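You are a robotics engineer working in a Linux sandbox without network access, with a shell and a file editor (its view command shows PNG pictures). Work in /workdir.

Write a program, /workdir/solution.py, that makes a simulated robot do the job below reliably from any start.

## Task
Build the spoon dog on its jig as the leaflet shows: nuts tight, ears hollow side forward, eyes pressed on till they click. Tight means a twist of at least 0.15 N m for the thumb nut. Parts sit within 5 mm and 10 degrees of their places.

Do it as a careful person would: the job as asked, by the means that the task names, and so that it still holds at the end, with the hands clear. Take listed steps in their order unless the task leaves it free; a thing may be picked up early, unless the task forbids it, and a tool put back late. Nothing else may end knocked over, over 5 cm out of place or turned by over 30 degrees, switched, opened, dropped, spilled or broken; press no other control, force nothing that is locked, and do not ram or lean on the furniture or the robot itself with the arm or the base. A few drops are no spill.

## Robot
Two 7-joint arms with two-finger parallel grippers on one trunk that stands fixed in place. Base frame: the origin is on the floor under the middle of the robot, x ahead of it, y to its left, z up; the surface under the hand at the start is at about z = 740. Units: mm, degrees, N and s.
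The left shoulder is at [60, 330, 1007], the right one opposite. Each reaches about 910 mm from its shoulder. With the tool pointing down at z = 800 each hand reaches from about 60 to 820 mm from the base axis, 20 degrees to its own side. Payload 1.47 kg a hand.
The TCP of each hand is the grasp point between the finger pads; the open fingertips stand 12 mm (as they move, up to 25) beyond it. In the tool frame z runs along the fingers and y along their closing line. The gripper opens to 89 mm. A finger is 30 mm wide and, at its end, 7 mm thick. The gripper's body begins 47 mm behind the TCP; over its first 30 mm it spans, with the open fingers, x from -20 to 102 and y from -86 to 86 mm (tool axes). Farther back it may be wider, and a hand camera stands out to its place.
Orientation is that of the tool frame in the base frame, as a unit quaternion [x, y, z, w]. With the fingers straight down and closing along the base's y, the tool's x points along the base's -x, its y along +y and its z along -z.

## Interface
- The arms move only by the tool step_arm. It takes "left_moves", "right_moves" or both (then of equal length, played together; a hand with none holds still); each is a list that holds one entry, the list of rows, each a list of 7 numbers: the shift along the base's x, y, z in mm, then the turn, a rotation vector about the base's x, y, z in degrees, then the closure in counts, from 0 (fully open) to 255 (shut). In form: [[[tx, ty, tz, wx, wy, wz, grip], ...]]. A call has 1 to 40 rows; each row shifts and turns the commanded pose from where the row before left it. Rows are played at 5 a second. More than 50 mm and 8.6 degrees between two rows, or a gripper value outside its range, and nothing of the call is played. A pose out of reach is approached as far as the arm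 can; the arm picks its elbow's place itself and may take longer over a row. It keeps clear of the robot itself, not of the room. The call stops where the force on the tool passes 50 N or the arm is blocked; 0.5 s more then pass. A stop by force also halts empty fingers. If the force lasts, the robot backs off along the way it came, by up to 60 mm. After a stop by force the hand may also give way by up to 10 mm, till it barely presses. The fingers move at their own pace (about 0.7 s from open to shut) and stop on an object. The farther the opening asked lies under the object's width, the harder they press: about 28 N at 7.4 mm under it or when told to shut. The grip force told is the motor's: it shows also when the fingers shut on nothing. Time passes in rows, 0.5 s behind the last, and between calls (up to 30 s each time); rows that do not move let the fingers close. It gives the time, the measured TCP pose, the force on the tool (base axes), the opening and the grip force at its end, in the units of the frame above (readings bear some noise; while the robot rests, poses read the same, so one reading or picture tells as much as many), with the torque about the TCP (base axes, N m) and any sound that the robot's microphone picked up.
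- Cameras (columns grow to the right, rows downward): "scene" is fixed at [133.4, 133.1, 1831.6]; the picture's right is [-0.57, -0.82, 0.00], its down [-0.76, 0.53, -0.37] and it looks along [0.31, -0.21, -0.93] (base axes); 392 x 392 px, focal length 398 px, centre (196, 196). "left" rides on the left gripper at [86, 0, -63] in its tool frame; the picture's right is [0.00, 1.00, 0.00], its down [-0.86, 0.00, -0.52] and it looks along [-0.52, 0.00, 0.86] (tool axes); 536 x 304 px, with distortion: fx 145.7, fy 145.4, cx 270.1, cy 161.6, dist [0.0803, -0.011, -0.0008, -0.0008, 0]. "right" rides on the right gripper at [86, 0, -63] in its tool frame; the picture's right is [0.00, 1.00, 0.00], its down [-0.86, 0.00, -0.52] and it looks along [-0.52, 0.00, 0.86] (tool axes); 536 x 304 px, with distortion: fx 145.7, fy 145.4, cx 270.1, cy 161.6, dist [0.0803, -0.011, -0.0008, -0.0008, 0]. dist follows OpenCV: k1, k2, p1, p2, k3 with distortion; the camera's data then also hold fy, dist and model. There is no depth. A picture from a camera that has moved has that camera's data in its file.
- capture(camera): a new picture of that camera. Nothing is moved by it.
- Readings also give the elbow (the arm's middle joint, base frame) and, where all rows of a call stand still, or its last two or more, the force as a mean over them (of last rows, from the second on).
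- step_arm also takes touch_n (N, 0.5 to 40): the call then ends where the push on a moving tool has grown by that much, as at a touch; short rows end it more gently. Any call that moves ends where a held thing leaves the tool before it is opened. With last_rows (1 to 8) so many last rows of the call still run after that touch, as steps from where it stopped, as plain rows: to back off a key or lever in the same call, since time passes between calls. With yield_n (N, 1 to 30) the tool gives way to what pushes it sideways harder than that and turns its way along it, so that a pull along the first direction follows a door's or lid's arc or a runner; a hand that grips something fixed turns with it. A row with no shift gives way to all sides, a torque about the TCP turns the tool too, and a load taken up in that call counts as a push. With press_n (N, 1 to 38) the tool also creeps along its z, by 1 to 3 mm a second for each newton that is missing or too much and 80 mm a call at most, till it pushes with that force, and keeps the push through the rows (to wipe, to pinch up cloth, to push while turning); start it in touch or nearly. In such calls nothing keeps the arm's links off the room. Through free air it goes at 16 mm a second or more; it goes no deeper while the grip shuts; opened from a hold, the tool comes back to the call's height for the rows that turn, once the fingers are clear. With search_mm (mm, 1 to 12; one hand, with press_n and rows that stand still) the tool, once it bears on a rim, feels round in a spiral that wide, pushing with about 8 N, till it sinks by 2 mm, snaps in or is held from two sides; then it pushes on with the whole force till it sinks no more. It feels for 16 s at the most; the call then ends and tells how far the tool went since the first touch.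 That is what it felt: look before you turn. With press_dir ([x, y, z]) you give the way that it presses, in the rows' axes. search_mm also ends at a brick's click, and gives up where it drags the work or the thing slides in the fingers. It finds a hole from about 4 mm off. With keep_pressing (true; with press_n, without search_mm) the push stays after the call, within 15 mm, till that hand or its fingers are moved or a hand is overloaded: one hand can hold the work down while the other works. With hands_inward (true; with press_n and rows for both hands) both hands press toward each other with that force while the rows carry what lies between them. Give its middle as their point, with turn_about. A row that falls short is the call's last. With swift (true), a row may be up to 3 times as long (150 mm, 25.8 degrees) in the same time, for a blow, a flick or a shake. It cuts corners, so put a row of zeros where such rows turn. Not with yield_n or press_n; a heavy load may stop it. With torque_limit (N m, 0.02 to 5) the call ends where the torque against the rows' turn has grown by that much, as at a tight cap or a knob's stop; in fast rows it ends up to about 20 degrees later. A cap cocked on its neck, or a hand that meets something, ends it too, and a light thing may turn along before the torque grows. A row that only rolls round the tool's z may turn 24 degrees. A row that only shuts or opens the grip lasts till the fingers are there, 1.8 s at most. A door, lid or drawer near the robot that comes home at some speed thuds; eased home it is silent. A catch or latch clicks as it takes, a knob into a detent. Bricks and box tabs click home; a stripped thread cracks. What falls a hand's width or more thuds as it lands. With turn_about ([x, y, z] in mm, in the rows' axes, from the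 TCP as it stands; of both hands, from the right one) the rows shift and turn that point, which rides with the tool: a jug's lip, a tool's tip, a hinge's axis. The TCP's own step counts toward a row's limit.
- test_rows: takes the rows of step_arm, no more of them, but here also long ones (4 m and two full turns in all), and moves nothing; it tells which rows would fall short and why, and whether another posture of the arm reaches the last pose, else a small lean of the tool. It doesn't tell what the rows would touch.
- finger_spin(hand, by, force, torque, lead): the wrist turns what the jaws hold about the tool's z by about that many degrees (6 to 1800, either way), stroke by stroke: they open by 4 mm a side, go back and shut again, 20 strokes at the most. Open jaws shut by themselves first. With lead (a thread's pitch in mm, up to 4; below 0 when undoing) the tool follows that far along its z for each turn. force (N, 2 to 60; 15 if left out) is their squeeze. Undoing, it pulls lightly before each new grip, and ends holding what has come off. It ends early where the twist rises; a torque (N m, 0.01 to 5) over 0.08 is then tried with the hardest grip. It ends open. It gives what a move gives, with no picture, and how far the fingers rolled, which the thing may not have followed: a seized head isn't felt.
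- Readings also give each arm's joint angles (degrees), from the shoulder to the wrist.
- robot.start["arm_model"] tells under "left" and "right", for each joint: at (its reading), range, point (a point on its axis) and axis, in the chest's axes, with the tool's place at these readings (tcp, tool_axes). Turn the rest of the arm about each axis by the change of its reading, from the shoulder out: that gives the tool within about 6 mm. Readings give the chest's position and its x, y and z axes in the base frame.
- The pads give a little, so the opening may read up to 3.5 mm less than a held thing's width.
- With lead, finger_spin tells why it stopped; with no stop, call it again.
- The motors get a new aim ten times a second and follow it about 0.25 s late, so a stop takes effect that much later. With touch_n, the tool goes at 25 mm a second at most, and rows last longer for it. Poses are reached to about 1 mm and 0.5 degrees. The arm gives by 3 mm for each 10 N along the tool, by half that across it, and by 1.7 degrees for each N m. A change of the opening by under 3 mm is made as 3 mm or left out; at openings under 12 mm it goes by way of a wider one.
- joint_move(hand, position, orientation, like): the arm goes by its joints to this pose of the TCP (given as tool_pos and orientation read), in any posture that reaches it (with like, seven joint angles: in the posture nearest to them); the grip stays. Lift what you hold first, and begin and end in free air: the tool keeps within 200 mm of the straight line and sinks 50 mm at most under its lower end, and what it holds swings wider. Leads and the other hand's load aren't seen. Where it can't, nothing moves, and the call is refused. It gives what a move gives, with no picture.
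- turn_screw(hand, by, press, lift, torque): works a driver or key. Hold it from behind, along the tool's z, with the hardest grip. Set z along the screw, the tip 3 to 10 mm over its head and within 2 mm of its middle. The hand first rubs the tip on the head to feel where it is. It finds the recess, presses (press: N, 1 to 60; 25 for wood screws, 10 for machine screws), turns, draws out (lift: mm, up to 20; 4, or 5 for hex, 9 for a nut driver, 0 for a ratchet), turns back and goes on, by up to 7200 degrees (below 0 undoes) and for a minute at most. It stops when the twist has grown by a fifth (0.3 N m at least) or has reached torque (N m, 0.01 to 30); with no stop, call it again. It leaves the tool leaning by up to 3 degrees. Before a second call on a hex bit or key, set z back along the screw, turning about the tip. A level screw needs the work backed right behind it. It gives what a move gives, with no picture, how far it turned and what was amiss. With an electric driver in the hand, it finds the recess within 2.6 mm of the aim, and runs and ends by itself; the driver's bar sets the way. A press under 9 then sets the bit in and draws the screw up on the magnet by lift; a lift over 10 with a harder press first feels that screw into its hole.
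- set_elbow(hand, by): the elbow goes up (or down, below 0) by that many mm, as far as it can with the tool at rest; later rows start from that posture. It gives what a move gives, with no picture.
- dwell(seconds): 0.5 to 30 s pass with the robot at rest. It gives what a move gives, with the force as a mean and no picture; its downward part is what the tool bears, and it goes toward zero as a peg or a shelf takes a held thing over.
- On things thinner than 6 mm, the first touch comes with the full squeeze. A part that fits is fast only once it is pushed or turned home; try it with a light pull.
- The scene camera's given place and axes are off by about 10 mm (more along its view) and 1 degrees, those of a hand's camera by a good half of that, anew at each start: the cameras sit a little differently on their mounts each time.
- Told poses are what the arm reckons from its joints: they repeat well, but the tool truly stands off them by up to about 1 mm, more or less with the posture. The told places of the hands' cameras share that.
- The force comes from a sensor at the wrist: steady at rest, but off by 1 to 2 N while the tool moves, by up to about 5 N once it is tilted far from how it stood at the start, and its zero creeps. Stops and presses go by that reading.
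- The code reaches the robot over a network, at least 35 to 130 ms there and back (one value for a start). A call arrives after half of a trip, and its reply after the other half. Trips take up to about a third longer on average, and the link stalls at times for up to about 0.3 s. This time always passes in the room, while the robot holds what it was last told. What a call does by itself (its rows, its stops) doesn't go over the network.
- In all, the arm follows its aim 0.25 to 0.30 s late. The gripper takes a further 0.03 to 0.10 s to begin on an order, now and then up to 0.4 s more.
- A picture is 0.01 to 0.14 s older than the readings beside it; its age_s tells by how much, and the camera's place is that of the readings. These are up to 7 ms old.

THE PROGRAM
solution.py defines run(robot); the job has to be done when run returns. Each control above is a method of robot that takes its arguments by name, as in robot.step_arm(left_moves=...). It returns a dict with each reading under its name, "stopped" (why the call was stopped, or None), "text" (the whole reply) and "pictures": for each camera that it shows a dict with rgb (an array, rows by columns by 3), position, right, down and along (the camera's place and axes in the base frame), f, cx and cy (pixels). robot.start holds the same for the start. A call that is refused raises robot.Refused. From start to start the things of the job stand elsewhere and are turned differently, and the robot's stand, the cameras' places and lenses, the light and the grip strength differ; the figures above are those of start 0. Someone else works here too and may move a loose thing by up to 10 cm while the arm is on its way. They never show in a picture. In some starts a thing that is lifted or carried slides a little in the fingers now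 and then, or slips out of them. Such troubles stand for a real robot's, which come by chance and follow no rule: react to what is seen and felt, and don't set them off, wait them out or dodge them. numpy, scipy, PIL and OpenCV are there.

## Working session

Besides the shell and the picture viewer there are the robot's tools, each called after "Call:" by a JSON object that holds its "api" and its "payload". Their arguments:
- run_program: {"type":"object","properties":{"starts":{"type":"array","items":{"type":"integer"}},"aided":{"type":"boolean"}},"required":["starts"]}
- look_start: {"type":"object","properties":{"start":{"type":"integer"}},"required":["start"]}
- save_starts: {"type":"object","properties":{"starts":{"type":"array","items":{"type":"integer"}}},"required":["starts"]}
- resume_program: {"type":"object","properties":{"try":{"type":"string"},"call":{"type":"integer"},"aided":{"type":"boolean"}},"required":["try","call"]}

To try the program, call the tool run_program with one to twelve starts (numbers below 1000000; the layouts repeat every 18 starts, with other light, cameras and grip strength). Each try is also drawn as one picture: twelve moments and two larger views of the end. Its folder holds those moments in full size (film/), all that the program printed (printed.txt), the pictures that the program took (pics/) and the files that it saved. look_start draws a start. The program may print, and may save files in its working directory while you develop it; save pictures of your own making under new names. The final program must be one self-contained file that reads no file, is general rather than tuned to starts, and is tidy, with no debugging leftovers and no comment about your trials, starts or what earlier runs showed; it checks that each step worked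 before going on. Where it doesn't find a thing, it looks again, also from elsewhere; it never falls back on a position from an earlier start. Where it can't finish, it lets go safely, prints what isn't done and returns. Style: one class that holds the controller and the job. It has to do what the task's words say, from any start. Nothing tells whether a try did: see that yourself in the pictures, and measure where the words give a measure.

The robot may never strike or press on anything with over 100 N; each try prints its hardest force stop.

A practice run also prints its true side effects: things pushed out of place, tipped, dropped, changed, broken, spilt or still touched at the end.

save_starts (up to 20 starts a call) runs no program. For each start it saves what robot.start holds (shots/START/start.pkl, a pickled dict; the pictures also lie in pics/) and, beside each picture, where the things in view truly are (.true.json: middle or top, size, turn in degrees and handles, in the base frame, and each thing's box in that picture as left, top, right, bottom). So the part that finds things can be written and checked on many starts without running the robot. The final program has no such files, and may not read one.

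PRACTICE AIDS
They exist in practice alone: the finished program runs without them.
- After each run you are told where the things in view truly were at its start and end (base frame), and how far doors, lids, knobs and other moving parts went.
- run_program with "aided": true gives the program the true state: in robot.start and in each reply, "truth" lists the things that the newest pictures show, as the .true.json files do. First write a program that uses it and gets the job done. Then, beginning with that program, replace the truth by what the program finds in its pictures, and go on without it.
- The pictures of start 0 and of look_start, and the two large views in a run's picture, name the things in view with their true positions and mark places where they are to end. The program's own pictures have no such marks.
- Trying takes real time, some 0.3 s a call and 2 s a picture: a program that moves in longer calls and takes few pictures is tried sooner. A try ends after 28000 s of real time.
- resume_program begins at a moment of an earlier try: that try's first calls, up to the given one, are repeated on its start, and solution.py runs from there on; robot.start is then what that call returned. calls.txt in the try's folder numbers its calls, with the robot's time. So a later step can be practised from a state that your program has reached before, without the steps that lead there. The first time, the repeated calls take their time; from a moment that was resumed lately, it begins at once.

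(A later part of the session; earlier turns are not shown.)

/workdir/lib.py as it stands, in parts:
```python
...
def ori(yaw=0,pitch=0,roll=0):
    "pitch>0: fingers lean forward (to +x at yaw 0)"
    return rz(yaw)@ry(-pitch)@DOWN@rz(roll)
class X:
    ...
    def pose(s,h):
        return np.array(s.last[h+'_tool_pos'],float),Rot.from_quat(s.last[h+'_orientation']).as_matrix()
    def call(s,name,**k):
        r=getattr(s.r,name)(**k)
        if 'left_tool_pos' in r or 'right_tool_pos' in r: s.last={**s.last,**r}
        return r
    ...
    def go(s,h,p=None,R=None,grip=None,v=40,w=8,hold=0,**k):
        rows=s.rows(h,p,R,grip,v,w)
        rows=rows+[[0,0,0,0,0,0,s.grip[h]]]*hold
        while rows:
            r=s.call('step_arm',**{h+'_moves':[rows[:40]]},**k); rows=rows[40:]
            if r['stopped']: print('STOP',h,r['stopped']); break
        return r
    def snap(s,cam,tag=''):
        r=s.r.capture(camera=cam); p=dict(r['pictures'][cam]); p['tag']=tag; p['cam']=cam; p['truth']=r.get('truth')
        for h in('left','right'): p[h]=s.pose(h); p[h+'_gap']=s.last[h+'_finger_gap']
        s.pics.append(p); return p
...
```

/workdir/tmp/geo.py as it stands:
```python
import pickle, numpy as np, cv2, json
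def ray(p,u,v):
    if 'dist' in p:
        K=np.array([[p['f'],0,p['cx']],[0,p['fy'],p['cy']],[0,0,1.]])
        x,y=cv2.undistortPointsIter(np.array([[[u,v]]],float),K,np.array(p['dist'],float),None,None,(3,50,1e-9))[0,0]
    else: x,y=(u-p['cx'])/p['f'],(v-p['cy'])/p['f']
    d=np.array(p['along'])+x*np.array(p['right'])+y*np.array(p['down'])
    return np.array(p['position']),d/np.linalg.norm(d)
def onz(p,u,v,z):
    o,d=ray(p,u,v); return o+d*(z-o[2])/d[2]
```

View /workdir/runs/003_start0/film.png

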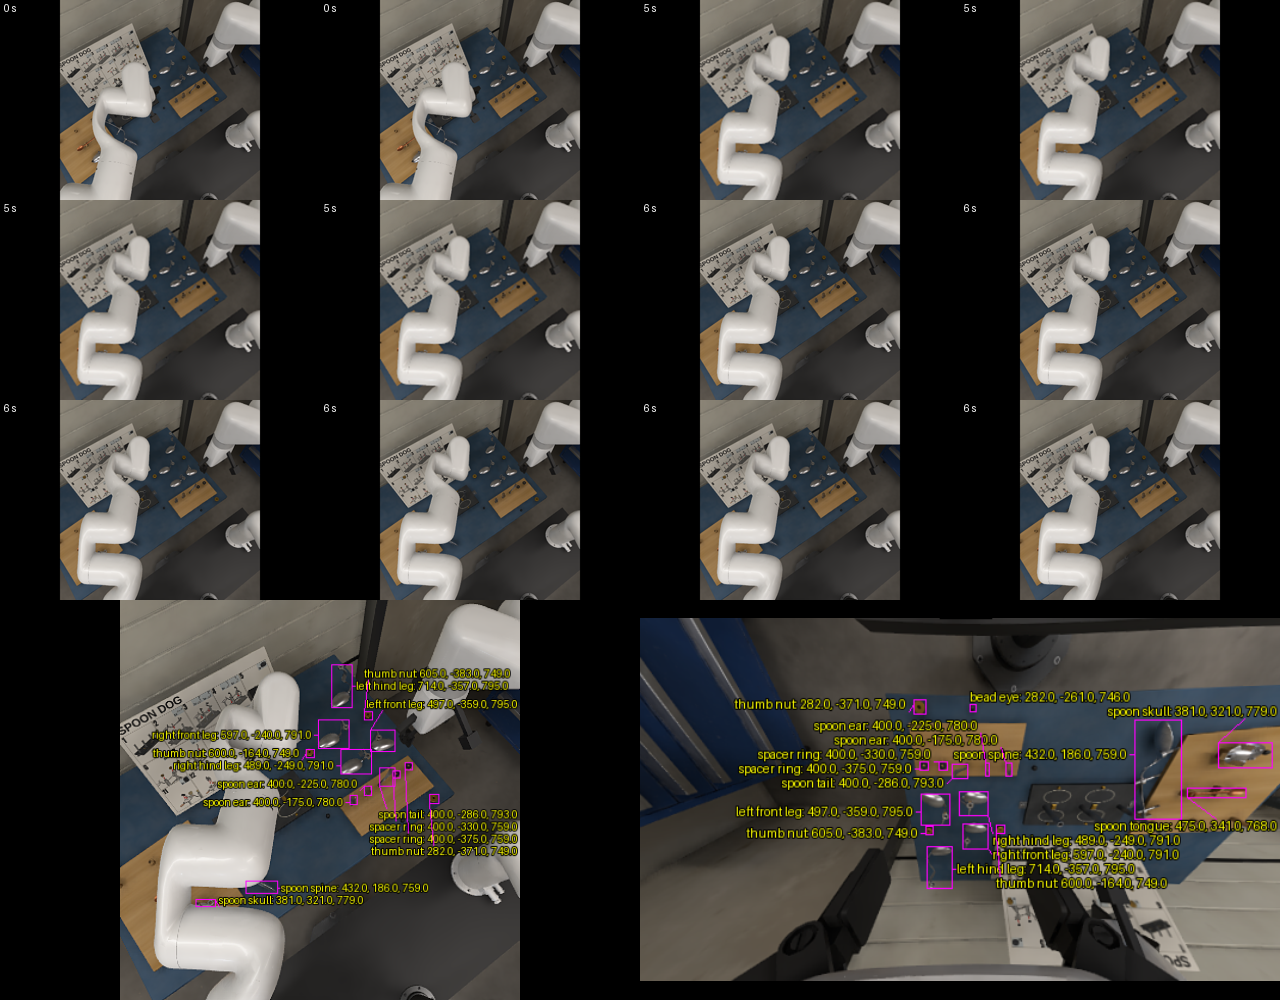

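```bash
cd /workdir; python3 -c "
import cv2,numpy as np
ims=[cv2.resize(cv2.imread(f'runs/003_start0/pics/{n}_left.png')[::-1,::-1],None,fx=2,fy=2,interpolation=cv2.INTER_CUBIC) for n in ['002','004']]
cv2.imwrite('tmp/a.png',np.vstack(ims))"
```

```text
(no output)
```

View /workdir/tmp/a.png

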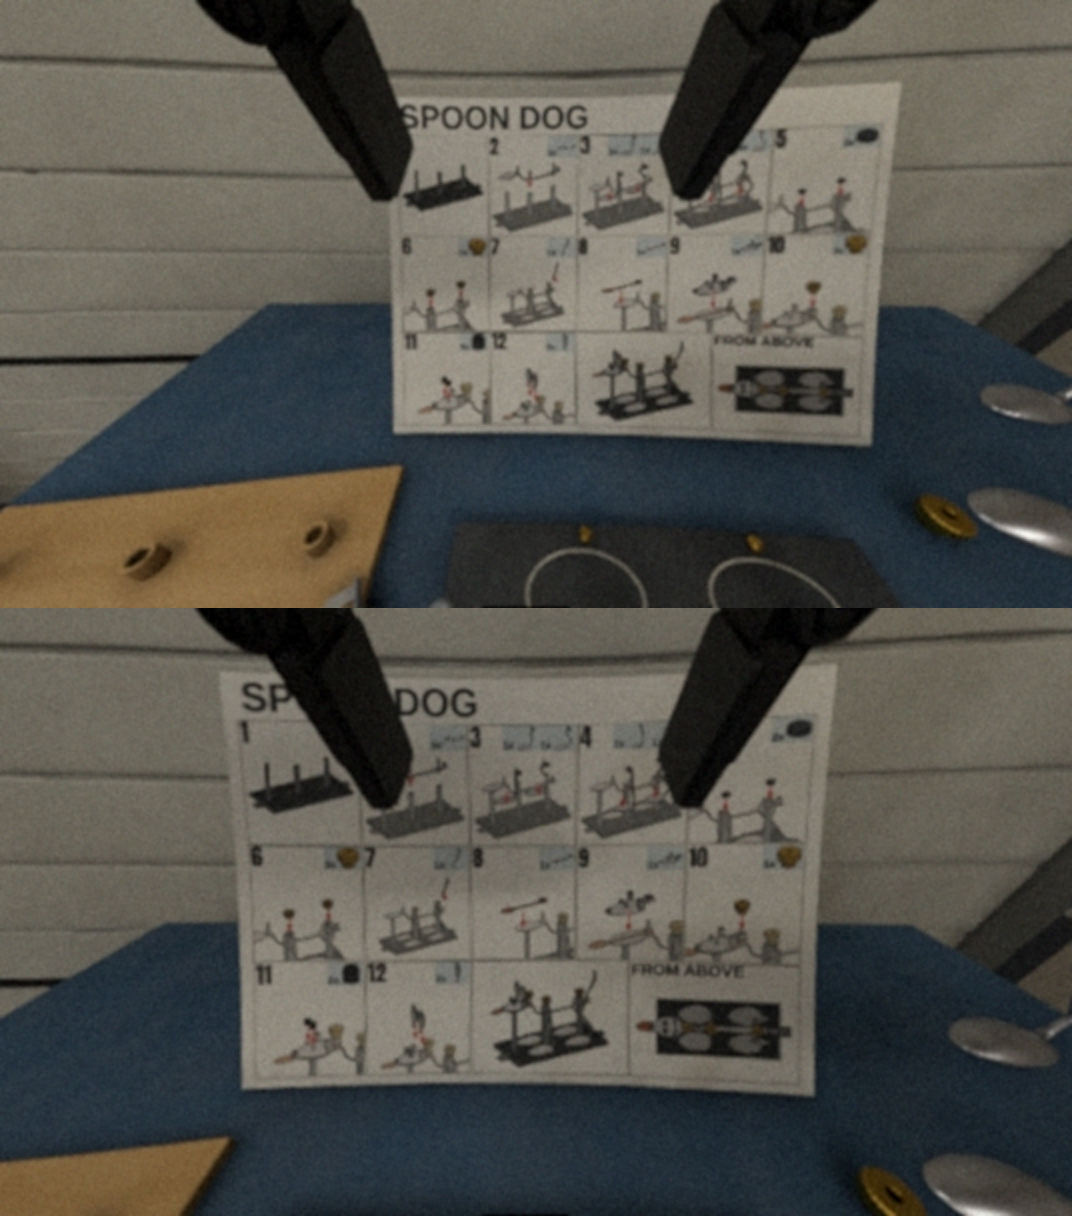

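```bash
cd /workdir; cat >> tmp/geo.py <<'E'
def tri(obs):
    A=np.zeros((3,3));b=np.zeros(3)
    for p,u,v in obs:
        o,d=ray(p,u,v);M=np.eye(3)-np.outer(d,d);A+=M;b+=M@o
    return np.linalg.solve(A,b)
def proj(p,P):
    P=np.asarray(P,float);d=P-p['position']
    z=d@p['along'];x=d@p['right']/z;y=d@p['down']/z
    if 'dist' in p:
        k1,k2,p1,p2,k3=p['dist'];r2=x*x+y*y;r=1+k1*r2+k2*r2*r2
        x,y=x*r+2*p1*x*y+p2*(r2+2*x*x),y*r+p1*(r2+2*y*y)+2*p2*x*y
        bad=(z<=0)|(r2>5.5)
    else: bad=z<=0
    uv=np.stack([p['cx']+p['f']*x,p['cy']+p.get('fy',p['f'])*y],-1)
    return np.where(bad[...,None],-1e3,uv)
def rectify(p,o,ex,ey,w,h,s):
    g=np.mgrid[0:int(h*s),0:int(w*s)]/s
    P=np.asarray(o,float)+g[1][...,None]*np.asarray(ex,float)+g[0][...,None]*np.asarray(ey,float)
    uv=proj(p,P).astype(np.float32)
    return cv2.remap(p['rgb'],uv[...,0],uv[...,1],cv2.INTER_CUBIC)
def save(name,im): cv2.imwrite(name,np.ascontiguousarray(im[:,:,::-1]))
E
python3 -c "
import sys; sys.path.insert(0,'tmp')
from geo import *
P=pickle.load(open('runs/003_start0/pics.pkl','rb'))
f=lambda u,v:(535.25-u/2,303.25-v/2)
for a,b in [((393,433),(242,1089)),((872,445),(815,1097)),((901,82),(838,663))]:
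    print(tri([(P[0],*f(*a)),(P[1],*f(b[0],b[1]-608))]))
for s in range(18):
    d=pickle.load(open(f'shots/{s}/start.pkl','rb'))
    o=[]
    for c in ['left','right']:
        g=cv2.cvtColor(d['pictures'][c]['rgb'],cv2.COLOR_RGB2GRAY).astype(np.float32)
        gr=np.hypot(cv2.Sobel(g,5,1,0),cv2.Sobel(g,5,0,1))
        n=np.median(np.abs(cv2.Laplacian(g,5)))
        o+=[int(g.mean()),round(float(np.percentile(gr,99.5)/g.mean()),2),float(n),d['pictures'][c]['fy'],d['pictures'][c]['cx'],d['pictures'][c]['dist'][0],'|']
    print(s,*o)
"
```

```text
Traceback (most recent call last):
  File "<string>", line 7, in <module>
    print(tri([(P[0],*f(*a)),(P[1],*f(b[0],b[1]-608))]))
          ~~~^^^^^^^^^^^^^^^^^^^^^^^^^^^^^^^^^^^^^^^^^^
  File "/workdir/tmp/geo.py", line 14, in tri
    o,d=ray(p,u,v);M=np.eye(3)-np.outer(d,d);A+=M;b+=M@o
        ~~~^^^^^^^
  File "/workdir/tmp/geo.py", line 7, in ray
    d=np.array(p['along'])+x*np.array(p['right'])+y*np.array(p['down'])
                             ~~~~~~~~^^^^^^^^^^^^
ValueError: setting an array element with a sequence. The requested array has an inhomogeneous shape after 2 dimensions. The detected shape was (2, 3) + inhomogeneous part.
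```

```bash
cd /workdir; sed -i "s/for h in('left','right'): p\[h\]=s.pose(h)/for h in('left','right'): p[h+'_pose']=s.pose(h)/" lib.py
python3 -c "
import sys; sys.path.insert(0,'tmp')
from geo import *
P=[{k:np.array(v) if isinstance(v,list) else v for k,v in json.load(open(f'runs/003_start0/pics/{n}_left.json')).items()} for n in ['002','004']]
f=lambda u,v:(535.25-u/2,303.25-v/2)
for a,b in [((393,433),(242,1089)),((872,445),(815,1097)),((901,82),(838,663))]:
    print(tri([(P[0],*f(*a)),(P[1],*f(b[0],b[1]-608))]))
for s in range(18):
    d=pickle.load(open(f'shots/{s}/start.pkl','rb'))
    o=[]
    for c in ['left','right']:
        g=cv2.cvtColor(d['pictures'][c]['rgb'],cv2.COLOR_RGB2GRAY).astype(np.float32)
        gr=np.hypot(cv2.Sobel(g,5,1,0),cv2.Sobel(g,5,0,1))
        n=np.median(np.abs(cv2.Laplacian(g,5)))
        o+=[int(g.mean()),round(float(np.percentile(gr,99.5)/g.mean()),2),float(n),d['pictures'][c]['fy'],d['pictures'][c]['cx'],d['pictures'][c]['dist'][0],'|']
    print(s,*o)
"
```

```text
[651.63573969 249.85680797 744.23629608]
[ 640.50978792 -167.36644291  758.37776773]
[ 800.53368677 -176.87451416 1010.2801454 ]
0 77 3.84 5.0 145.4 270.1 0.0803 | 72 5.1 4.0 145.4 270.1 0.0803 |
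1 75 4.93 5.0 145.4 270.1 0.0803 | 64 6.31 2.0 145.4 270.1 0.0803 |
2 79 3.73 4.0 145.4 270.1 0.0803 | 63 4.41 4.0 145.4 270.1 0.0803 |
3 82 4.49 3.0 145.4 270.1 0.0803 | 86 4.65 5.0 145.4 270.1 0.0803 |
4 62 5.92 3.0 145.4 270.1 0.0803 | 64 3.86 2.0 145.4 270.1 0.0803 |
5 84 5.96 4.0 145.4 270.1 0.0803 | 76 3.86 4.0 145.4 270.1 0.0803 |
6 72 4.26 4.0 145.4 270.1 0.0803 | 68 5.64 3.0 145.4 270.1 0.0803 |
7 71 4.96 4.0 145.4 270.1 0.0803 | 62 5.4 2.0 145.4 270.1 0.0803 |
8 81 5.32 2.0 145.4 270.1 0.0803 | 80 5.63 4.0 145.4 270.1 0.0803 |
9 103 3.01 3.0 145.4 270.1 0.0803 | 87 5.64 3.0 145.4 270.1 0.0803 |
10 78 5.05 3.0 145.4 270.1 0.0803 | 70 5.39 3.0 145.4 270.1 0.0803 |
11 81 4.79 3.0 145.4 270.1 0.0803 | 72 6.68 2.0 145.4 270.1 0.0803 |
12 71 3.87 2.0 145.4 270.1 0.0803 | 83 3.98 2.0 145.4 270.1 0.0803 |
13 60 5.97 3.0 145.4 270.1 0.0803 | 74 4.89 3.0 145.4 270.1 0.0803 |
14 82 3.87 2.0 145.4 270.1 0.0803 | 84 4.52 3.0 145.4 270.1 0.0803 |
15 77 5.24 2.0 145.4 270.1 0.0803 | 67 5.6 4.0 145.4 270.1 0.0803 |
16 74 4.78 3.0 145.4 270.1 0.0803 | 86 5.48 6.0 145.4 270.1 0.0803 |
17 74 6.1 3.0 145.4 270.1 0.0803 | 107 3.86 2.0 145.4 270.1 0.0803 |
```

```bash
cd /workdir; cat > solution.py <<'E'
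import os,sys,time
def run(robot):
    sys.path.insert(0,'/workdir')
    from lib import X,ori,np
    x=X(robot)
    x.go('left',[390,350,1060])
    x.go('right',[560,-130,1050],ori(0,55))
    o=np.array([650,0,742.]);u=np.array([.53,0,.85]);n=np.array([-.85,0,.53])
    ys=[-120,-40,40,120,200]
    for s in [290,215,150]:
        for y in ys:
            r=x.go('right',o+u*s+n*28+[0,y,0],ori(0,55),hold=1)
            print(r['right_tool_pos'],r['right_ft_force'])
            x.snap('right')
        ys=ys[::-1]
    x.save()
E
```

```text
(no output)
```

Call:
{"api": "run_program", "payload": {"starts": [0]}}

```text
start 0: the program ran to its end; ended at 29 s after 32 calls; force stops 0; side effects: none; picture: runs/004_start0/film.png
truly, at the start (base frame, mm): spoon spine middle [432.0, 186.0, 759.0], turned 30.0 degrees; spoon tongue middle [475.0, 341.0, 768.0], turned -86.0 degrees; spoon skull middle [381.0, 321.0, 779.0], turned -86.0 degrees; right hind leg middle [489.0, -249.0, 791.0], turned -95.0 degrees; left hind leg middle [714.0, -357.0, 795.0], turned -82.0 degrees; right front leg middle [597.0, -240.0, 791.0], turned -97.0 degrees; left front leg middle [497.0, -359.0, 795.0], turned 66.0 degrees; spoon ear middle [400.0, -175.0, 780.0], turned -90.0 degrees; spoon ear middle [400.0, -225.0, 780.0], turned -90.0 degrees; spoon tail middle [400.0, -286.0, 793.0], turned -90.0 degrees; spacer ring middle [400.0, -330.0, 759.0], turned -90.0 degrees; spacer ring middle [400.0, -375.0, 759.0], turned -90.0 degrees; thumb nut middle [600.0, -164.0, 749.0], turned -92.0 degrees; thumb nut middle [282.0, -371.0, 749.0], turned 163.0 degrees; thumb nut middle [605.0, -383.0, 749.0], turned 87.0 degrees; bead eye middle [411.0, -98.0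, 746.0], turned -42.0 degrees
truly, at the end (base frame, mm): spoon spine middle [432.0, 186.0, 759.0], turned 30.0 degrees; spoon tongue middle [475.0, 341.0, 768.0], turned -86.0 degrees; spoon skull middle [381.0, 321.0, 779.0], turned -86.0 degrees; right hind leg middle [489.0, -249.0, 791.0], turned -95.0 degrees; left hind leg middle [714.0, -357.0, 795.0], turned -82.0 degrees; right front leg middle [597.0, -240.0, 791.0], turned -97.0 degrees; left front leg middle [497.0, -359.0, 795.0], turned 66.0 degrees; spoon ear middle [400.0, -175.0, 780.0], turned -90.0 degrees; spoon ear middle [400.0, -225.0, 780.0], turned -90.0 degrees; spoon tail middle [400.0, -286.0, 793.0], turned -90.0 degrees; spacer ring middle [400.0, -330.0, 759.0], turned -90.0 degrees; spacer ring middle [400.0, -375.0, 759.0], turned -90.0 degrees; thumb nut middle [600.0, -164.0, 749.0], turned -92.0 degrees; thumb nut middle [282.0, -371.0, 749.0], turned 163.0 degrees; thumb nut middle [605.0, -383.0, 749.0], turned 87.0 degrees; bead eye middle [411.0, -98.0, 746.0], turned -42.0 degrees
[780.1, -120.0, 1002.6] [-1.1, -0.6, 0.2]
[779.6, -39.2, 1003.9] [-0.7, -0.7, -0.1]
[779.9, 39.2, 1003.0] [-1.0, -0.2, 0.3]
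[780.5, 120.6, 1004.0] [-0.8, -0.4, 0.2]
[779.1, 143.3, 1003.3] [-0.7, -0.6, 0.2]
[742.3, 192.7, 945.7] [-1.2, -0.4, -0.3]
[740.3, 118.7, 940.1] [-0.6, -0.7, 0.2]
[740.1, 40.4, 939.2] [-1.0, -0.5, 0.1]
[740.0, -40.3, 938.9] [-1.0, -0.6, 0.2]
[740.9, -120.0, 940.1] [-1.0, -0.7, 0.2]
[705.4, -118.9, 884.5] [-0.8, -0.6, 0.3]
[705.6, -40.2, 884.1] [-0.7, -0.5, 0.2]
[705.9, 39.8, 884.6] [-0.9, -0.6, 0.3]
[705.9, 119.6, 883.6] [-0.8, -0.7, 0.3]
[705.0, 200.0, 883.9] [-1.0, -0.3, 0.6]
```

```bash
cd /workdir; python3 -c "
import sys; sys.path.insert(0,'tmp')
from geo import *
P=pickle.load(open('runs/004_start0/pics.pkl','rb'))
o=np.array([650,0,742.]);u=np.array([.53,0,.85])
T=[]
for row,s in enumerate([215,135,52]):
    t=[]
    for k,y in enumerate([200,120,40,-40,-120]):
        p=P[row*5+([4-k,k,4-k][row])]
        im=rectify(p,o+u*(s+50)+[0,y+50,0],[0,-1,0],-u,100,100,4.5)
        t.append(np.clip(im*(215/np.percentile(im,80)),0,255).astype(np.uint8))
    T+=t
save('tmp/a.png',np.vstack([np.hstack(T[0:3]),np.hstack(T[3:6]),np.hstack(T[6:9])]))
save('tmp/b.png',np.vstack([np.hstack(T[9:12]),np.hstack(T[12:15])]))
"
```

```text
(no output)
```

View /workdir/tmp/a.png

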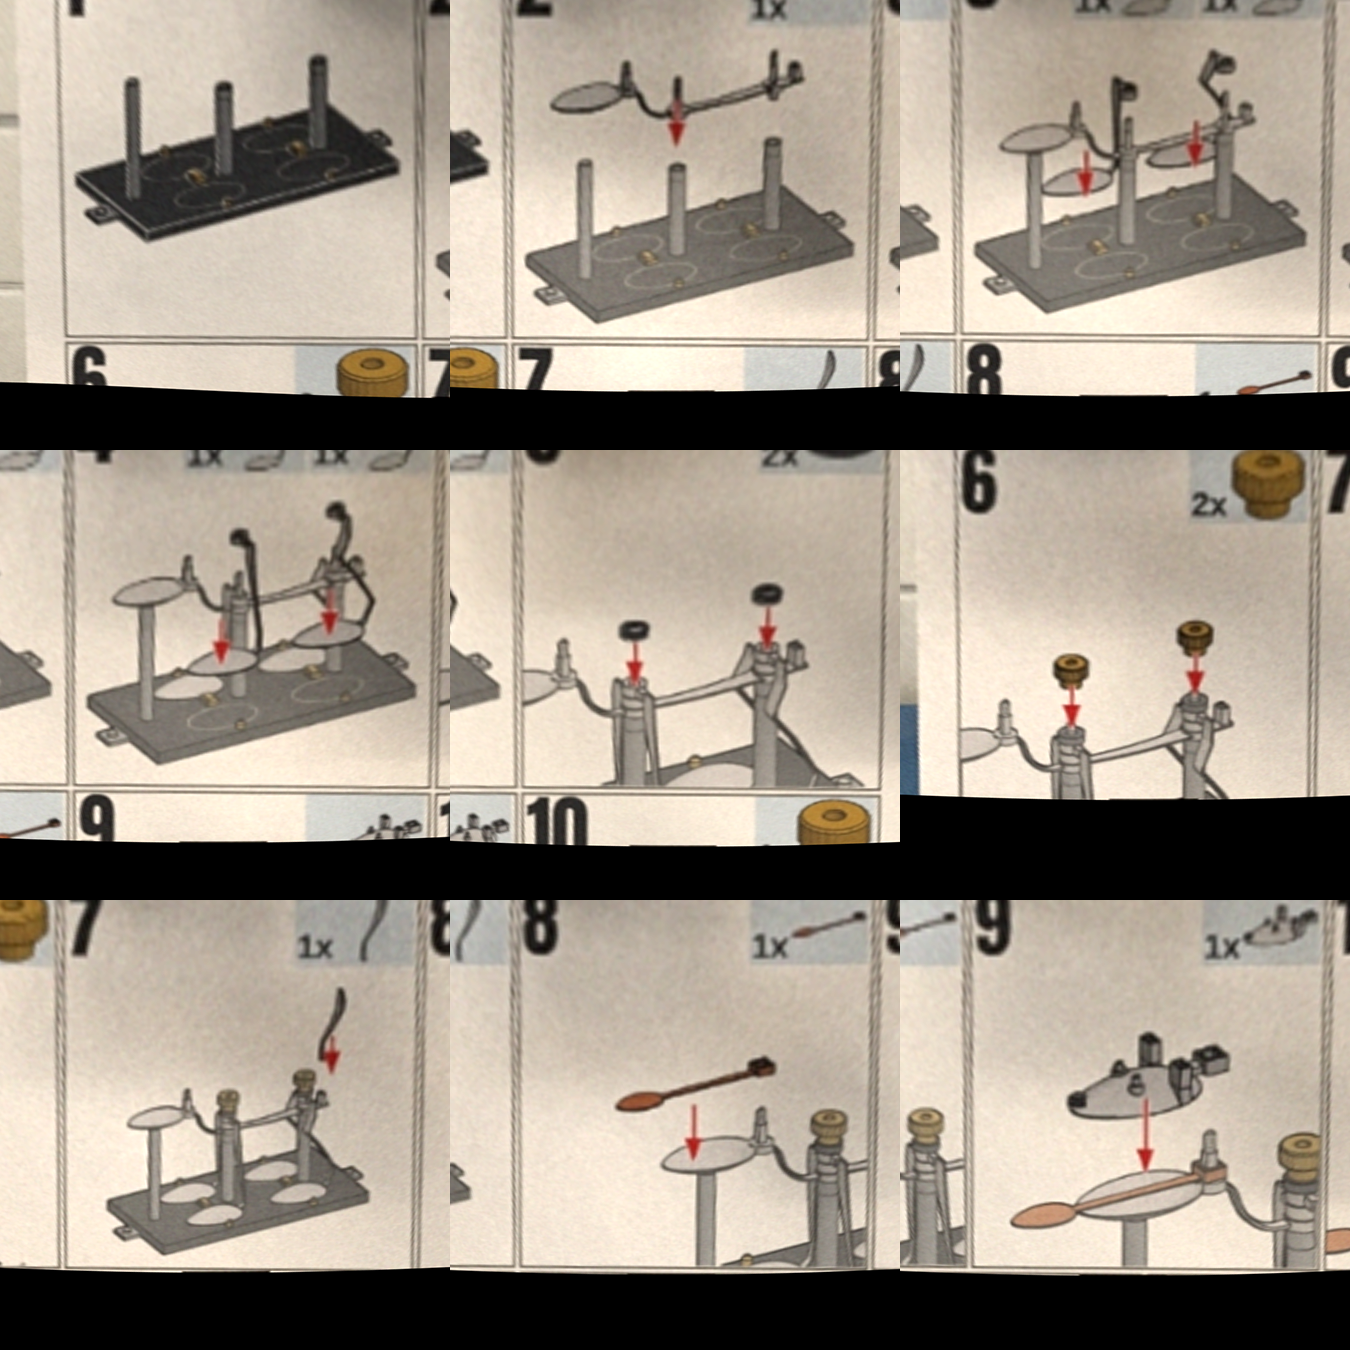

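View /workdir/tmp/b.png

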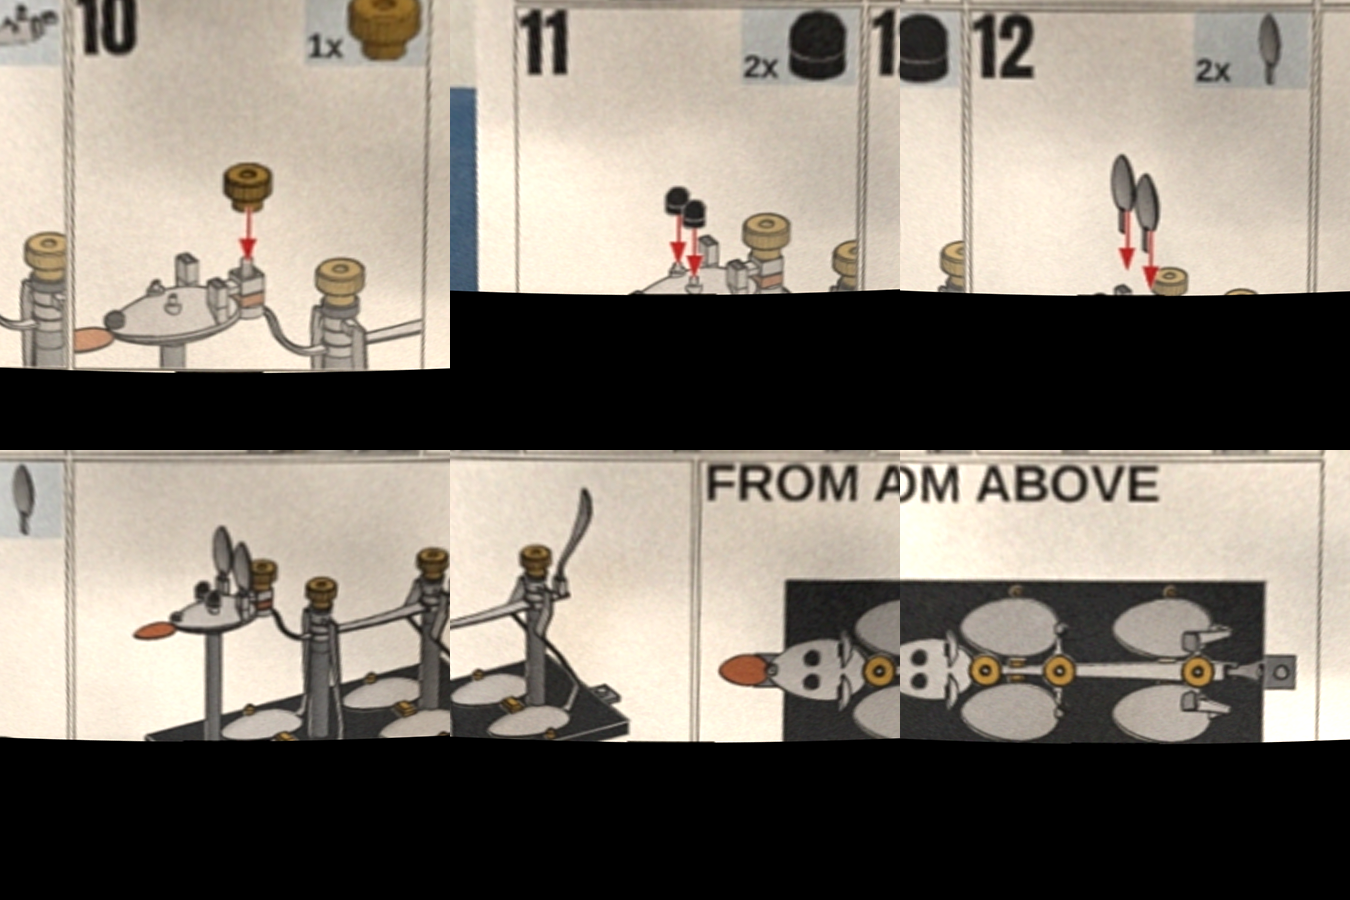

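```bash
cd /workdir; cat > tmp/top.py <<'E'
import sys; sys.path.insert(0,'tmp')
from geo import *
def top(s,z=752,sc=1.1):
    d=pickle.load(open(f'shots/{s}/start.pkl','rb'))
    # image: up=+x, left=+y ; x 200..900, y 700..-500
    ims=[rectify(d['pictures'][c],[900,700,z],[0,-1,0],[-1,0,0],1200,700,sc) for c in['left','right']]
    k=int((700-(d['left_tool_pos'][1]+d['right_tool_pos'][1])/2)*sc)
    im=np.hstack([ims[0][:,:k],ims[1][:,k:]]).copy()
    for x in range(200,901,100): cv2.putText(im,str(x),(0,int((900-x)*sc)),0,.45,(255,255,0)); cv2.line(im,(0,int((900-x)*sc)),(15,int((900-x)*sc)),(255,255,0))
    for y in range(-500,701,100):
        cv2.putText(im,str(y),(int((700-y)*sc),12),0,.45,(255,255,0))
        for x in range(200,901,100): cv2.circle(im,(int((700-y)*sc),int((900-x)*sc)),1,(255,0,0),-1)
    return im
if __name__=='__main__': save('tmp/a.png',np.vstack([top(int(s)) for s in sys.argv[1:]]))
E
python3 tmp/top.py 11 17
```

```text
(no output)
```

View /workdir/tmp/a.png

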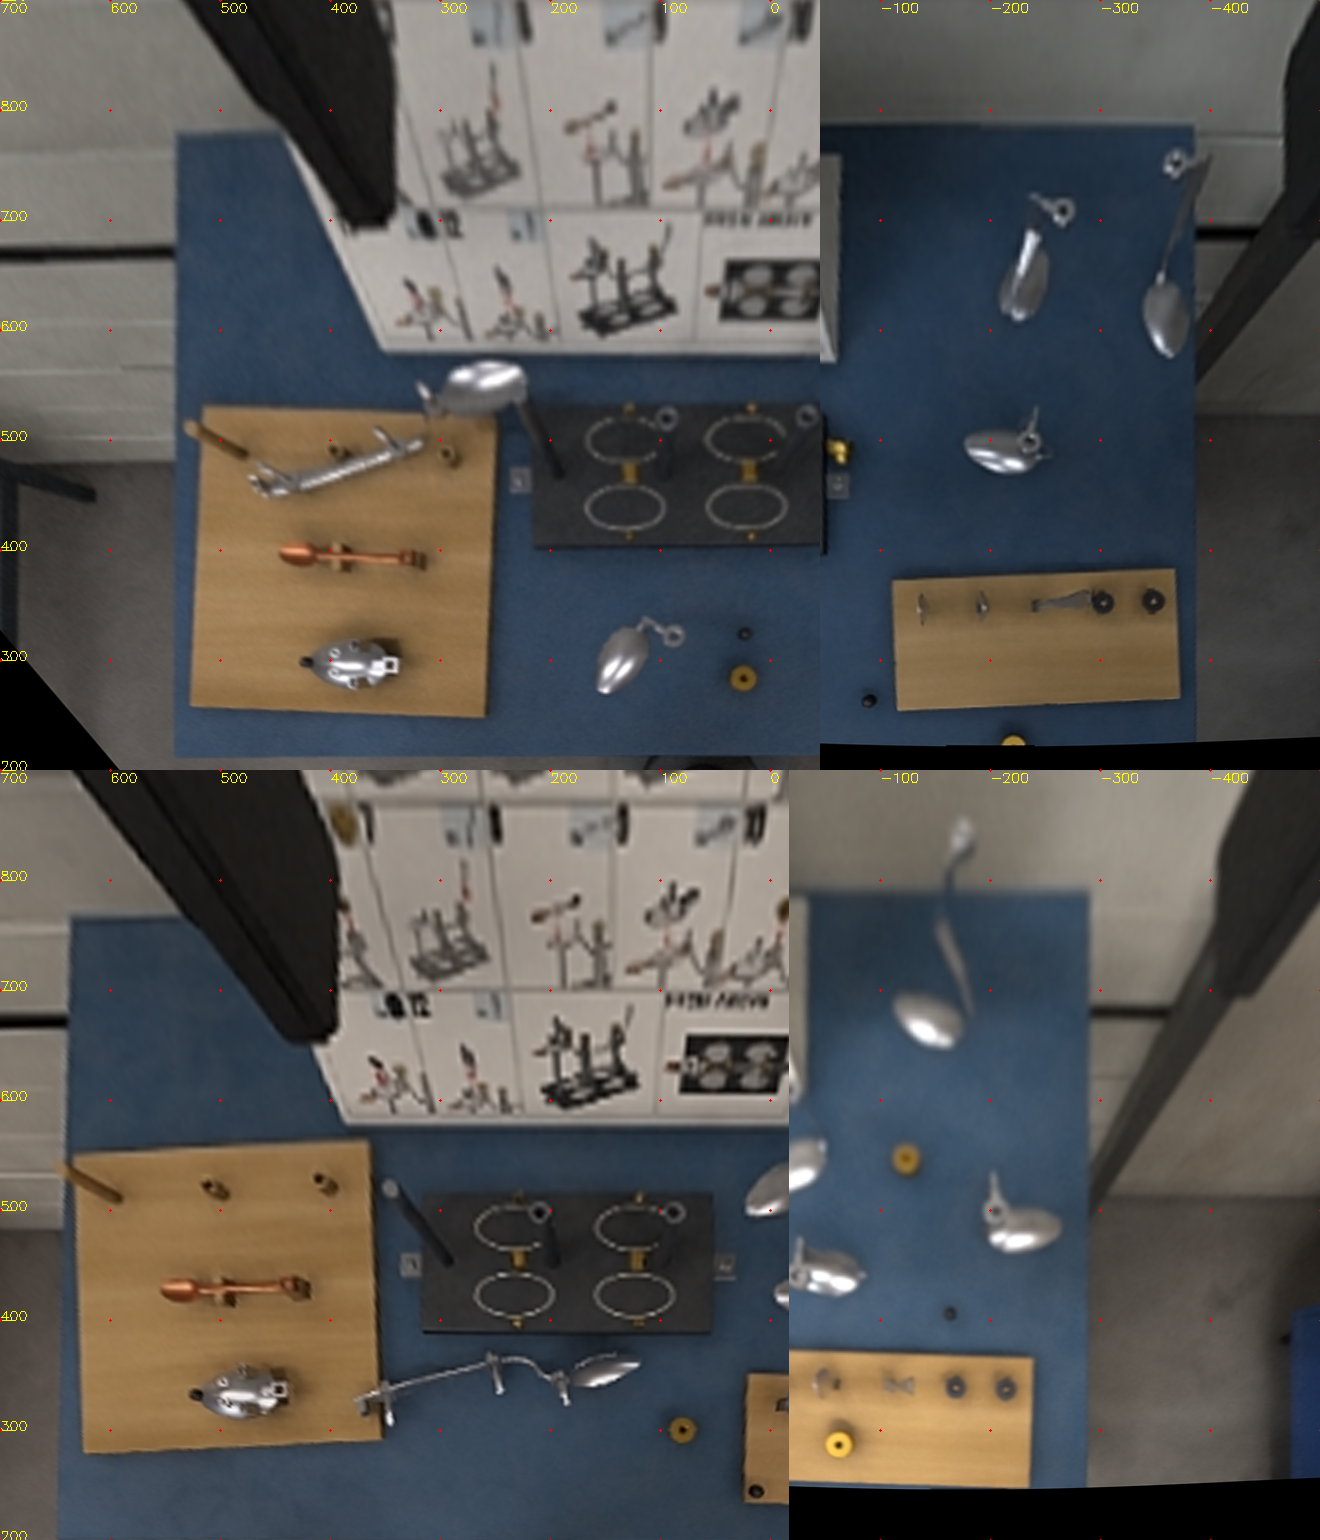

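```bash
cd /workdir; cat >> lib.py <<'E'
    def view(s,h,T,yaw,pitch,tx=75,tz=20,tag='',ty=0,via=None):
        R=ori(yaw,pitch); p=np.array(T,float)-R@[tx,ty,tz]
        if via is not None:
            p0,R0=s.pose(h); s.go(h,[p0[0],p0[1],max(via,p0[2])]); s.go(h,[p[0],p[1],max(via,p[2])],R)
        r=s.go(h,p,R,hold=1); e=np.linalg.norm(s.pose(h)[0]-p)
        if e>3: print('short',tag,yaw,pitch,round(e))
        return s.snap(h,tag)
E
cat > solution.py <<'E'
import os,sys,time
def run(robot):
    sys.path.insert(0,'/workdir')
    from lib import X,ori,np
    x=X(robot)
    T={}
    for t in robot.start['truth']: T.setdefault(t['name'],[]).append(np.array(t['centre']))
    print(robot.start['truth'])
    if robot.start['left_tool_pos'][0]>370:
        x.go('left',[390,450,1080])
        h='right'
        for yaw,pitch,tz,tx in [(0,0,45,86),(-90,0,45,86),(-90,35,40,86),(0,35,40,86),(-180,30,40,86)]:
            x.view(h,[493,-212,800],yaw,pitch,tx,tz+15,'rh',via=900)
        for yaw,pitch,tz,tx in [(0,0,45,86),(0,35,40,86),(-60,30,40,86)]:
            x.view(h,[628,-352,805],yaw,pitch,tx,tz+15,'lf',via=900)
        for tag,P in [('ear',[352,-142,785]),('tail',[357,-253,795]),('sp',[359,-320,765])]:
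            for yaw,pitch in [(0,0),(0,40),(-90,20)]:
                x.view(h,P,yaw,pitch,86,(25 if pitch==0 else 10)+(25 if yaw else 0)+(15 if tag=='tail' else 0),tag,via=880)
        for tag,P in [('nut',[282,33,750]),('eye',[269,-84,747]),('nutside',[498,-61,751])]:
            for yaw,pitch in [(0,0),(0,30)] if tag!='nutside' else [(-90,0),(-60,20)]:
                x.view(h,P,yaw,pitch,86,20 if tag!='nutside' else 50,tag,via=900)
        for P in [[467,10,830],[467,110,830],[467,190,830]]:
            for yaw,pitch in [(0,0),(0,35)]:
                x.view(h,P,yaw,pitch,86,30 if pitch==0 else 10,'jig',via=900)
    else:
        x.go('right',[390,-350,1080])
        h='left'
        for P in [[325,355,765],[355,250,765],[345,185,765],[352,140,765]]:
            for yaw,pitch in [(0,0),(180,0),(0,30)]:
                x.view(h,P,yaw,pitch,86,30 if yaw==0 and pitch else 40,'spine',via=900) if yaw==0 else None
        for tag,P in [('skull',[344,472,779]),('tongue',[436,440,768]),('tongue',[441,530,768])]:
            for yaw,pitch in [(0,0),(0,40),(90,0),(90,35),(170,0),(170,25)]:
                x.view(h,P,yaw,pitch,86,25,tag,via=900)
    x.save()
E
```

```text
(no output)
```

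Call:
{"api": "run_program", "payload": {"starts": [11,17], "aided": true}}

```text
start 11: the program ran to its end; ended at 146 s after 117 calls; force stops 1, the hardest at 63 N; side effects: none; picture: runs/005_start11/film.png
truly, at the start (base frame, mm): spoon spine middle [490.0, 339.0, 789.0], turned 107.0 degrees; spoon tongue middle [393.0, 384.0, 768.0], turned -92.0 degrees; spoon skull middle [297.0, 376.0, 779.0], turned -92.0 degrees; right hind leg middle [493.0, -212.0, 791.0], turned -102.0 degrees; left hind leg middle [649.0, -235.0, 795.0], turned 155.0 degrees; right front leg middle [298.0, 135.0, 791.0], turned -32.0 degrees; left front leg middle [628.0, -352.0, 795.0], turned 9.0 degrees; spoon ear middle [352.0, -142.0, 780.0], turned -88.0 degrees; spoon ear middle [354.0, -192.0, 780.0], turned -88.0 degrees; spoon tail middle [357.0, -253.0, 793.0], turned -88.0 degrees; spacer ring middle [358.0, -297.0, 759.0], turned -88.0 degrees; spacer ring middle [360.0, -342.0, 759.0], turned -88.0 degrees; thumb nut middle [282.0, 33.0, 749.0], turned 109.0 degrees; thumb nut middle [498.0, -61.0, 751.0], turned -131.0 degrees; thumb nut middle [228.0, -217.0, 749.0], turned 122.0 degrees; bead eye middle [269.0, -84.0, 746.0], turned -2.0 degrees
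truly, at the end (base frame, mm): spoon spine middle [490.0, 339.0, 789.0], turned 107.0 degrees; spoon tongue middle [393.0, 384.0, 768.0], turned -92.0 degrees; spoon skull middle [297.0, 376.0, 779.0], turned -92.0 degrees; right hind leg middle [493.0, -212.0, 791.0], turned -102.0 degrees; left hind leg middle [649.0, -235.0, 795.0], turned 155.0 degrees; right front leg middle [296.0, 139.0, 791.0], turned -37.0 degrees; left front leg middle [628.0, -352.0, 795.0], turned 9.0 degrees; spoon ear middle [356.0, -142.0, 780.0], turned -88.0 degrees; spoon ear middle [354.0, -192.0, 780.0], turned -88.0 degrees; spoon tail middle [357.0, -253.0, 793.0], turned -88.0 degrees; spacer ring middle [358.0, -297.0, 759.0], turned -88.0 degrees; spacer ring middle [360.0, -342.0, 759.0], turned -88.0 degrees; thumb nut middle [282.0, 33.0, 749.0], turned 109.0 degrees; thumb nut middle [498.0, -61.0, 751.0], turned -131.0 degrees; thumb nut middle [228.0, -217.0, 749.0], turned 122.0 degrees; bead eye middle [269.0, -84.0, 746.0], turned -2.0 degrees
 'centre': [490.0, 339.0, 789.0], 'size': [259.0, 41.0, 77.0], 'yaw': 107.0, 'tilt': 0, 'foot_top_z': [750.0, 827.0]}, {'name': 'spoon tongue', 'centre': [393.0, 384.0, 768.0], 'size': [121.0, 22.0, 10.0], 'yaw': -92.0, 'tilt': 0, 'foot_top_z': [763.0, 773.0]}, {'name': 'spoon skull', 'centre': [297.0, 376.0, 779.0], 'size': [88.0, 43.0, 21.0], 'yaw': -92.0, 'tilt': 0, 'foot_top_z': [768.0, 789.0]}, {'name': 'right hind leg', 'centre': [493.0, -212.0, 791.0], 'size': [85.0, 59.0, 102.0], 'yaw': -102.0, 'tilt': 0, 'foot_top_z': [740.0, 842.0]}, {'name': 'left hind leg', 'centre': [649.0, -235.0, 795.0], 'size': [85.0, 59.0, 110.0], 'yaw': 155.0, 'tilt': 0, 'foot_top_z': [740.0, 850.0]}, {'name': 'right front leg', 'centre': [298.0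, 135.0, 791.0], 'size': [78.0, 59.0, 102.0], 'yaw': -32.0, 'tilt': 0, 'foot_top_z': [740.0, 842.0]}, {'name': 'left front leg', 'centre': [628.0, -352.0, 795.0], 'size': [78.0, 59.0, 110.0], 'yaw': 9.0, 'tilt': 0, 'foot_top_z': [740.0, 850.0]}, {'name': 'spoon ear', 'centre': [352.0, -142.0, 780.0], 'size': [7.0, 26.0, 57.0], 'yaw': -88.0, 'tilt': 6, 'foot_top_z': [751.0, 809.0]}, {'name': 'spoon ear', 'centre': [354.0, -192.0, 780.0], 'size': [7.0, 26.0, 57.0], 'yaw': -88.0, 'tilt': 6, 'foot_top_z': [751.0, 809.0]}, {'name': 'spoon tail', 'centre': [357.0, -253.0, 793.0], 'size': [26.0, 14.0, 84.0], 'yaw': -88.0, 'tilt': 6, 'foot_top_z': [749.0, 836.0]}, {'name': 'spacer ring', 'centre': [358.0, -297.0, 759.0], 'size': [18.0, 18.0, 6.0], 'yaw': -88.0, 'tilt': 0, 'foot_top_z': [756.0, 762.0]}, {'name': 'spacer ring', 'centre': [360.0, -342.0, 759.0], 'size': [18.0, 18.0, 6.0], 'yaw': -88.0, 'tilt': 0, 'foot_top_z': [756.0, 762.0]}, {'name': 'thumb nut', 'centre': [282.0, 33.0, 749.0], 'size': [23.0, 23.0, 18.0], 'yaw': 109.0, 'tilt': 0, 'foot_top_z': [740.0, 758.0]}, {'name': 'thumb nut', 'centre': [498.0, -61.0, 751.0], 'size': [23.0, 23.0, 18.0], 'yaw': -131.0, 'tilt': 62, 'foot_top_z': [733.0, 769.0]}, {'name': 'thumb nut', 'centre': [228.0, -217.0, 749.0], 'size': [23.0, 23.0, 18.0], 'yaw': 122.0, 'tilt': 0, 'foot_top_z': [740.0, 758.0]}, {'name': 'bead eye', 'centre': [269.0, -84.0, 746.0], 'size': [12.0, 12.0, 13.0], 'yaw': -2.0, 'tilt': 0, 'foot_top_z': [740.0, 753.0]}]
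STOP right stopped in row 5 (right hand): the force on the tool passed its limit at 63 N (the readings are from after the stop); the commanded pose is now the measured one
short eye 0 0 43
short jig 0 0 59
short jig 0 0 65
short jig 0 0 85
short jig 0 35 68

start 17: the program ran to its end; ended at 133 s after 105 calls; force stops 0; side effects: none; picture: runs/005_start17/film.png
truly, at the start (base frame, mm): spoon spine middle [353.0, 248.0, 759.0], turned 107.0 degrees; spoon tongue middle [439.0, 489.0, 768.0], turned -87.0 degrees; spoon skull middle [344.0, 472.0, 779.0], turned -87.0 degrees; right hind leg middle [433.0, -45.0, 791.0], turned -96.0 degrees; left hind leg middle [689.0, -146.0, 795.0], turned -117.0 degrees; right front leg middle [537.0, -15.0, 791.0], turned -56.0 degrees; left front leg middle [475.0, -226.0, 795.0], turned 95.0 degrees; spoon ear middle [337.0, -10.0, 780.0], turned -91.0 degrees; spoon ear middle [336.0, -60.0, 780.0], turned -91.0 degrees; spoon tail middle [334.0, -122.0, 793.0], turned -91.0 degrees; spacer ring middle [333.0, -166.0, 759.0], turned -91.0 degrees; spacer ring middle [332.0, -211.0, 759.0], turned -91.0 degrees; thumb nut middle [283.0, -64.0, 759.0], turned -156.0 degrees; thumb nut middle [314.0, 84.0, 749.0], turned 55.0 degrees; thumb nut middle [540.0, -119.0, 749.0], turned 48.0 degrees; bead eye middle [259.0, 17.0, 756.0], turned -20.0 degrees
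truly, at the end (base frame, mm): spoon spine middle [353.0, 248.0, 759.0], turned 107.0 degrees; spoon tongue middle [439.0, 489.0, 768.0], turned -87.0 degrees; spoon skull middle [344.0, 472.0, 779.0], turned -87.0 degrees; right hind leg middle [433.0, -45.0, 791.0], turned -96.0 degrees; left hind leg middle [689.0, -146.0, 795.0], turned -117.0 degrees; right front leg middle [537.0, -15.0, 791.0], turned -56.0 degrees; left front leg middle [475.0, -226.0, 795.0], turned 95.0 degrees; spoon ear middle [337.0, -10.0, 780.0], turned -91.0 degrees; spoon ear middle [336.0, -60.0, 780.0], turned -91.0 degrees; spoon tail middle [334.0, -122.0, 793.0], turned -91.0 degrees; spacer ring middle [333.0, -166.0, 759.0], turned -91.0 degrees; spacer ring middle [332.0, -211.0, 759.0], turned -91.0 degrees; thumb nut middle [283.0, -64.0, 759.0], turned -156.0 degrees; thumb nut middle [314.0, 84.0, 749.0], turned 55.0 degrees; thumb nut middle [540.0, -119.0, 749.0], turned 48.0 degrees; bead eye middle [259.0, 17.0, 756.0], turned -20.0 degrees
[{'name': 'spoon spine', 'centre': [353.0, 248.0, 759.0], 'size': [259.0, 41.0, 77.0], 'yaw': 107.0, 'tilt': 67, 'foot_top_z': [718.0, 801.0]}, {'name': 'spoon tongue', 'centre': [439.0, 489.0, 768.0], 'size': [121.0, 22.0, 10.0], 'yaw': -87.0, 'tilt': 0, 'foot_top_z': [763.0, 773.0]}, {'name': 'spoon skull', 'centre': [344.0, 472.0, 779.0], 'size': [88.0, 43.0, 21.0], 'yaw': -87.0, 'tilt': 0, 'foot_top_z': [768.0, 789.0]}, {'name': 'right hind leg', 'centre': [433.0, -45.0, 791.0], 'size': [85.0, 59.0, 102.0], 'yaw': -96.0, 'tilt': 0, 'foot_top_z': [740.0, 842.0]}, {'name': 'left hind leg', 'centre': [689.0, -146.0, 795.0], 'size': [85.0, 59.0, 110.0], 'yaw': -117.0, 'tilt': 0, 'foot_top_z': [740.0, 850.0]}, {'name': 'right front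 leg', 'centre': [537.0, -15.0, 791.0], 'size': [78.0, 59.0, 102.0], 'yaw': -56.0, 'tilt': 0, 'foot_top_z': [740.0, 842.0]}, {'name': 'left front leg', 'centre': [475.0, -226.0, 795.0], 'size': [78.0, 59.0, 110.0], 'yaw': 95.0, 'tilt': 0, 'foot_top_z': [740.0, 850.0]}, {'name': 'spoon ear', 'centre': [337.0, -10.0, 780.0], 'size': [7.0, 26.0, 57.0], 'yaw': -91.0, 'tilt': 6, 'foot_top_z': [751.0, 809.0]}, {'name': 'spoon ear', 'centre': [336.0, -60.0, 780.0], 'size': [7.0, 26.0, 57.0], 'yaw': -91.0, 'tilt': 6, 'foot_top_z': [751.0, 809.0]}, {'name': 'spoon tail', 'centre': [334.0, -122.0, 793.0], 'size': [26.0, 14.0, 84.0], 'yaw': -91.0, 'tilt': 6, 'foot_top_z': [749.0, 836.0]}, {'name': 'spacer ring', 'centre': [333.0, -166.0, 759.0], 'size': [18.0, 18.0, 6.0], 'yaw': -91.0, 'tilt': 0, 'foot_top_z': [756.0, 762.0]}, {'name': 'spacer ring', 'centre': [332.0, -211.0, 759.0], 'size': [18.0, 18.0, 6.0], 'yaw': -91.0, 'tilt': 0, 'foot_top_z': [756.0, 762.0]}, {'name': 'thumb nut', 'centre': [283.0, -64.0, 759.0], 'size': [23.0, 23.0, 18.0], 'yaw': -156.0, 'tilt': 0, 'foot_top_z': [750.0, 768.0]}, {'name': 'thumb nut', 'centre': [314.0, 84.0, 749.0], 'size': [23.0, 23.0, 18.0], 'yaw': 55.0, 'tilt': 0, 'foot_top_z': [740.0, 758.0]}, {'name': 'thumb nut', 'centre': [540.0, -119.0, 749.0], 'size': [23.0, 23.0, 18.0], 'yaw': 48.0, 'tilt': 0, 'foot_top_z': [740.0, 758.0]}, {'name': 'bead eye', 'centre': [259.0, 17.0, 756.0], 'size': [12.0, 12.0, 13.0], 'yaw': -20.0, 'tilt': 0, 'foot_top_z': [750.0, 763.0]}]
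```

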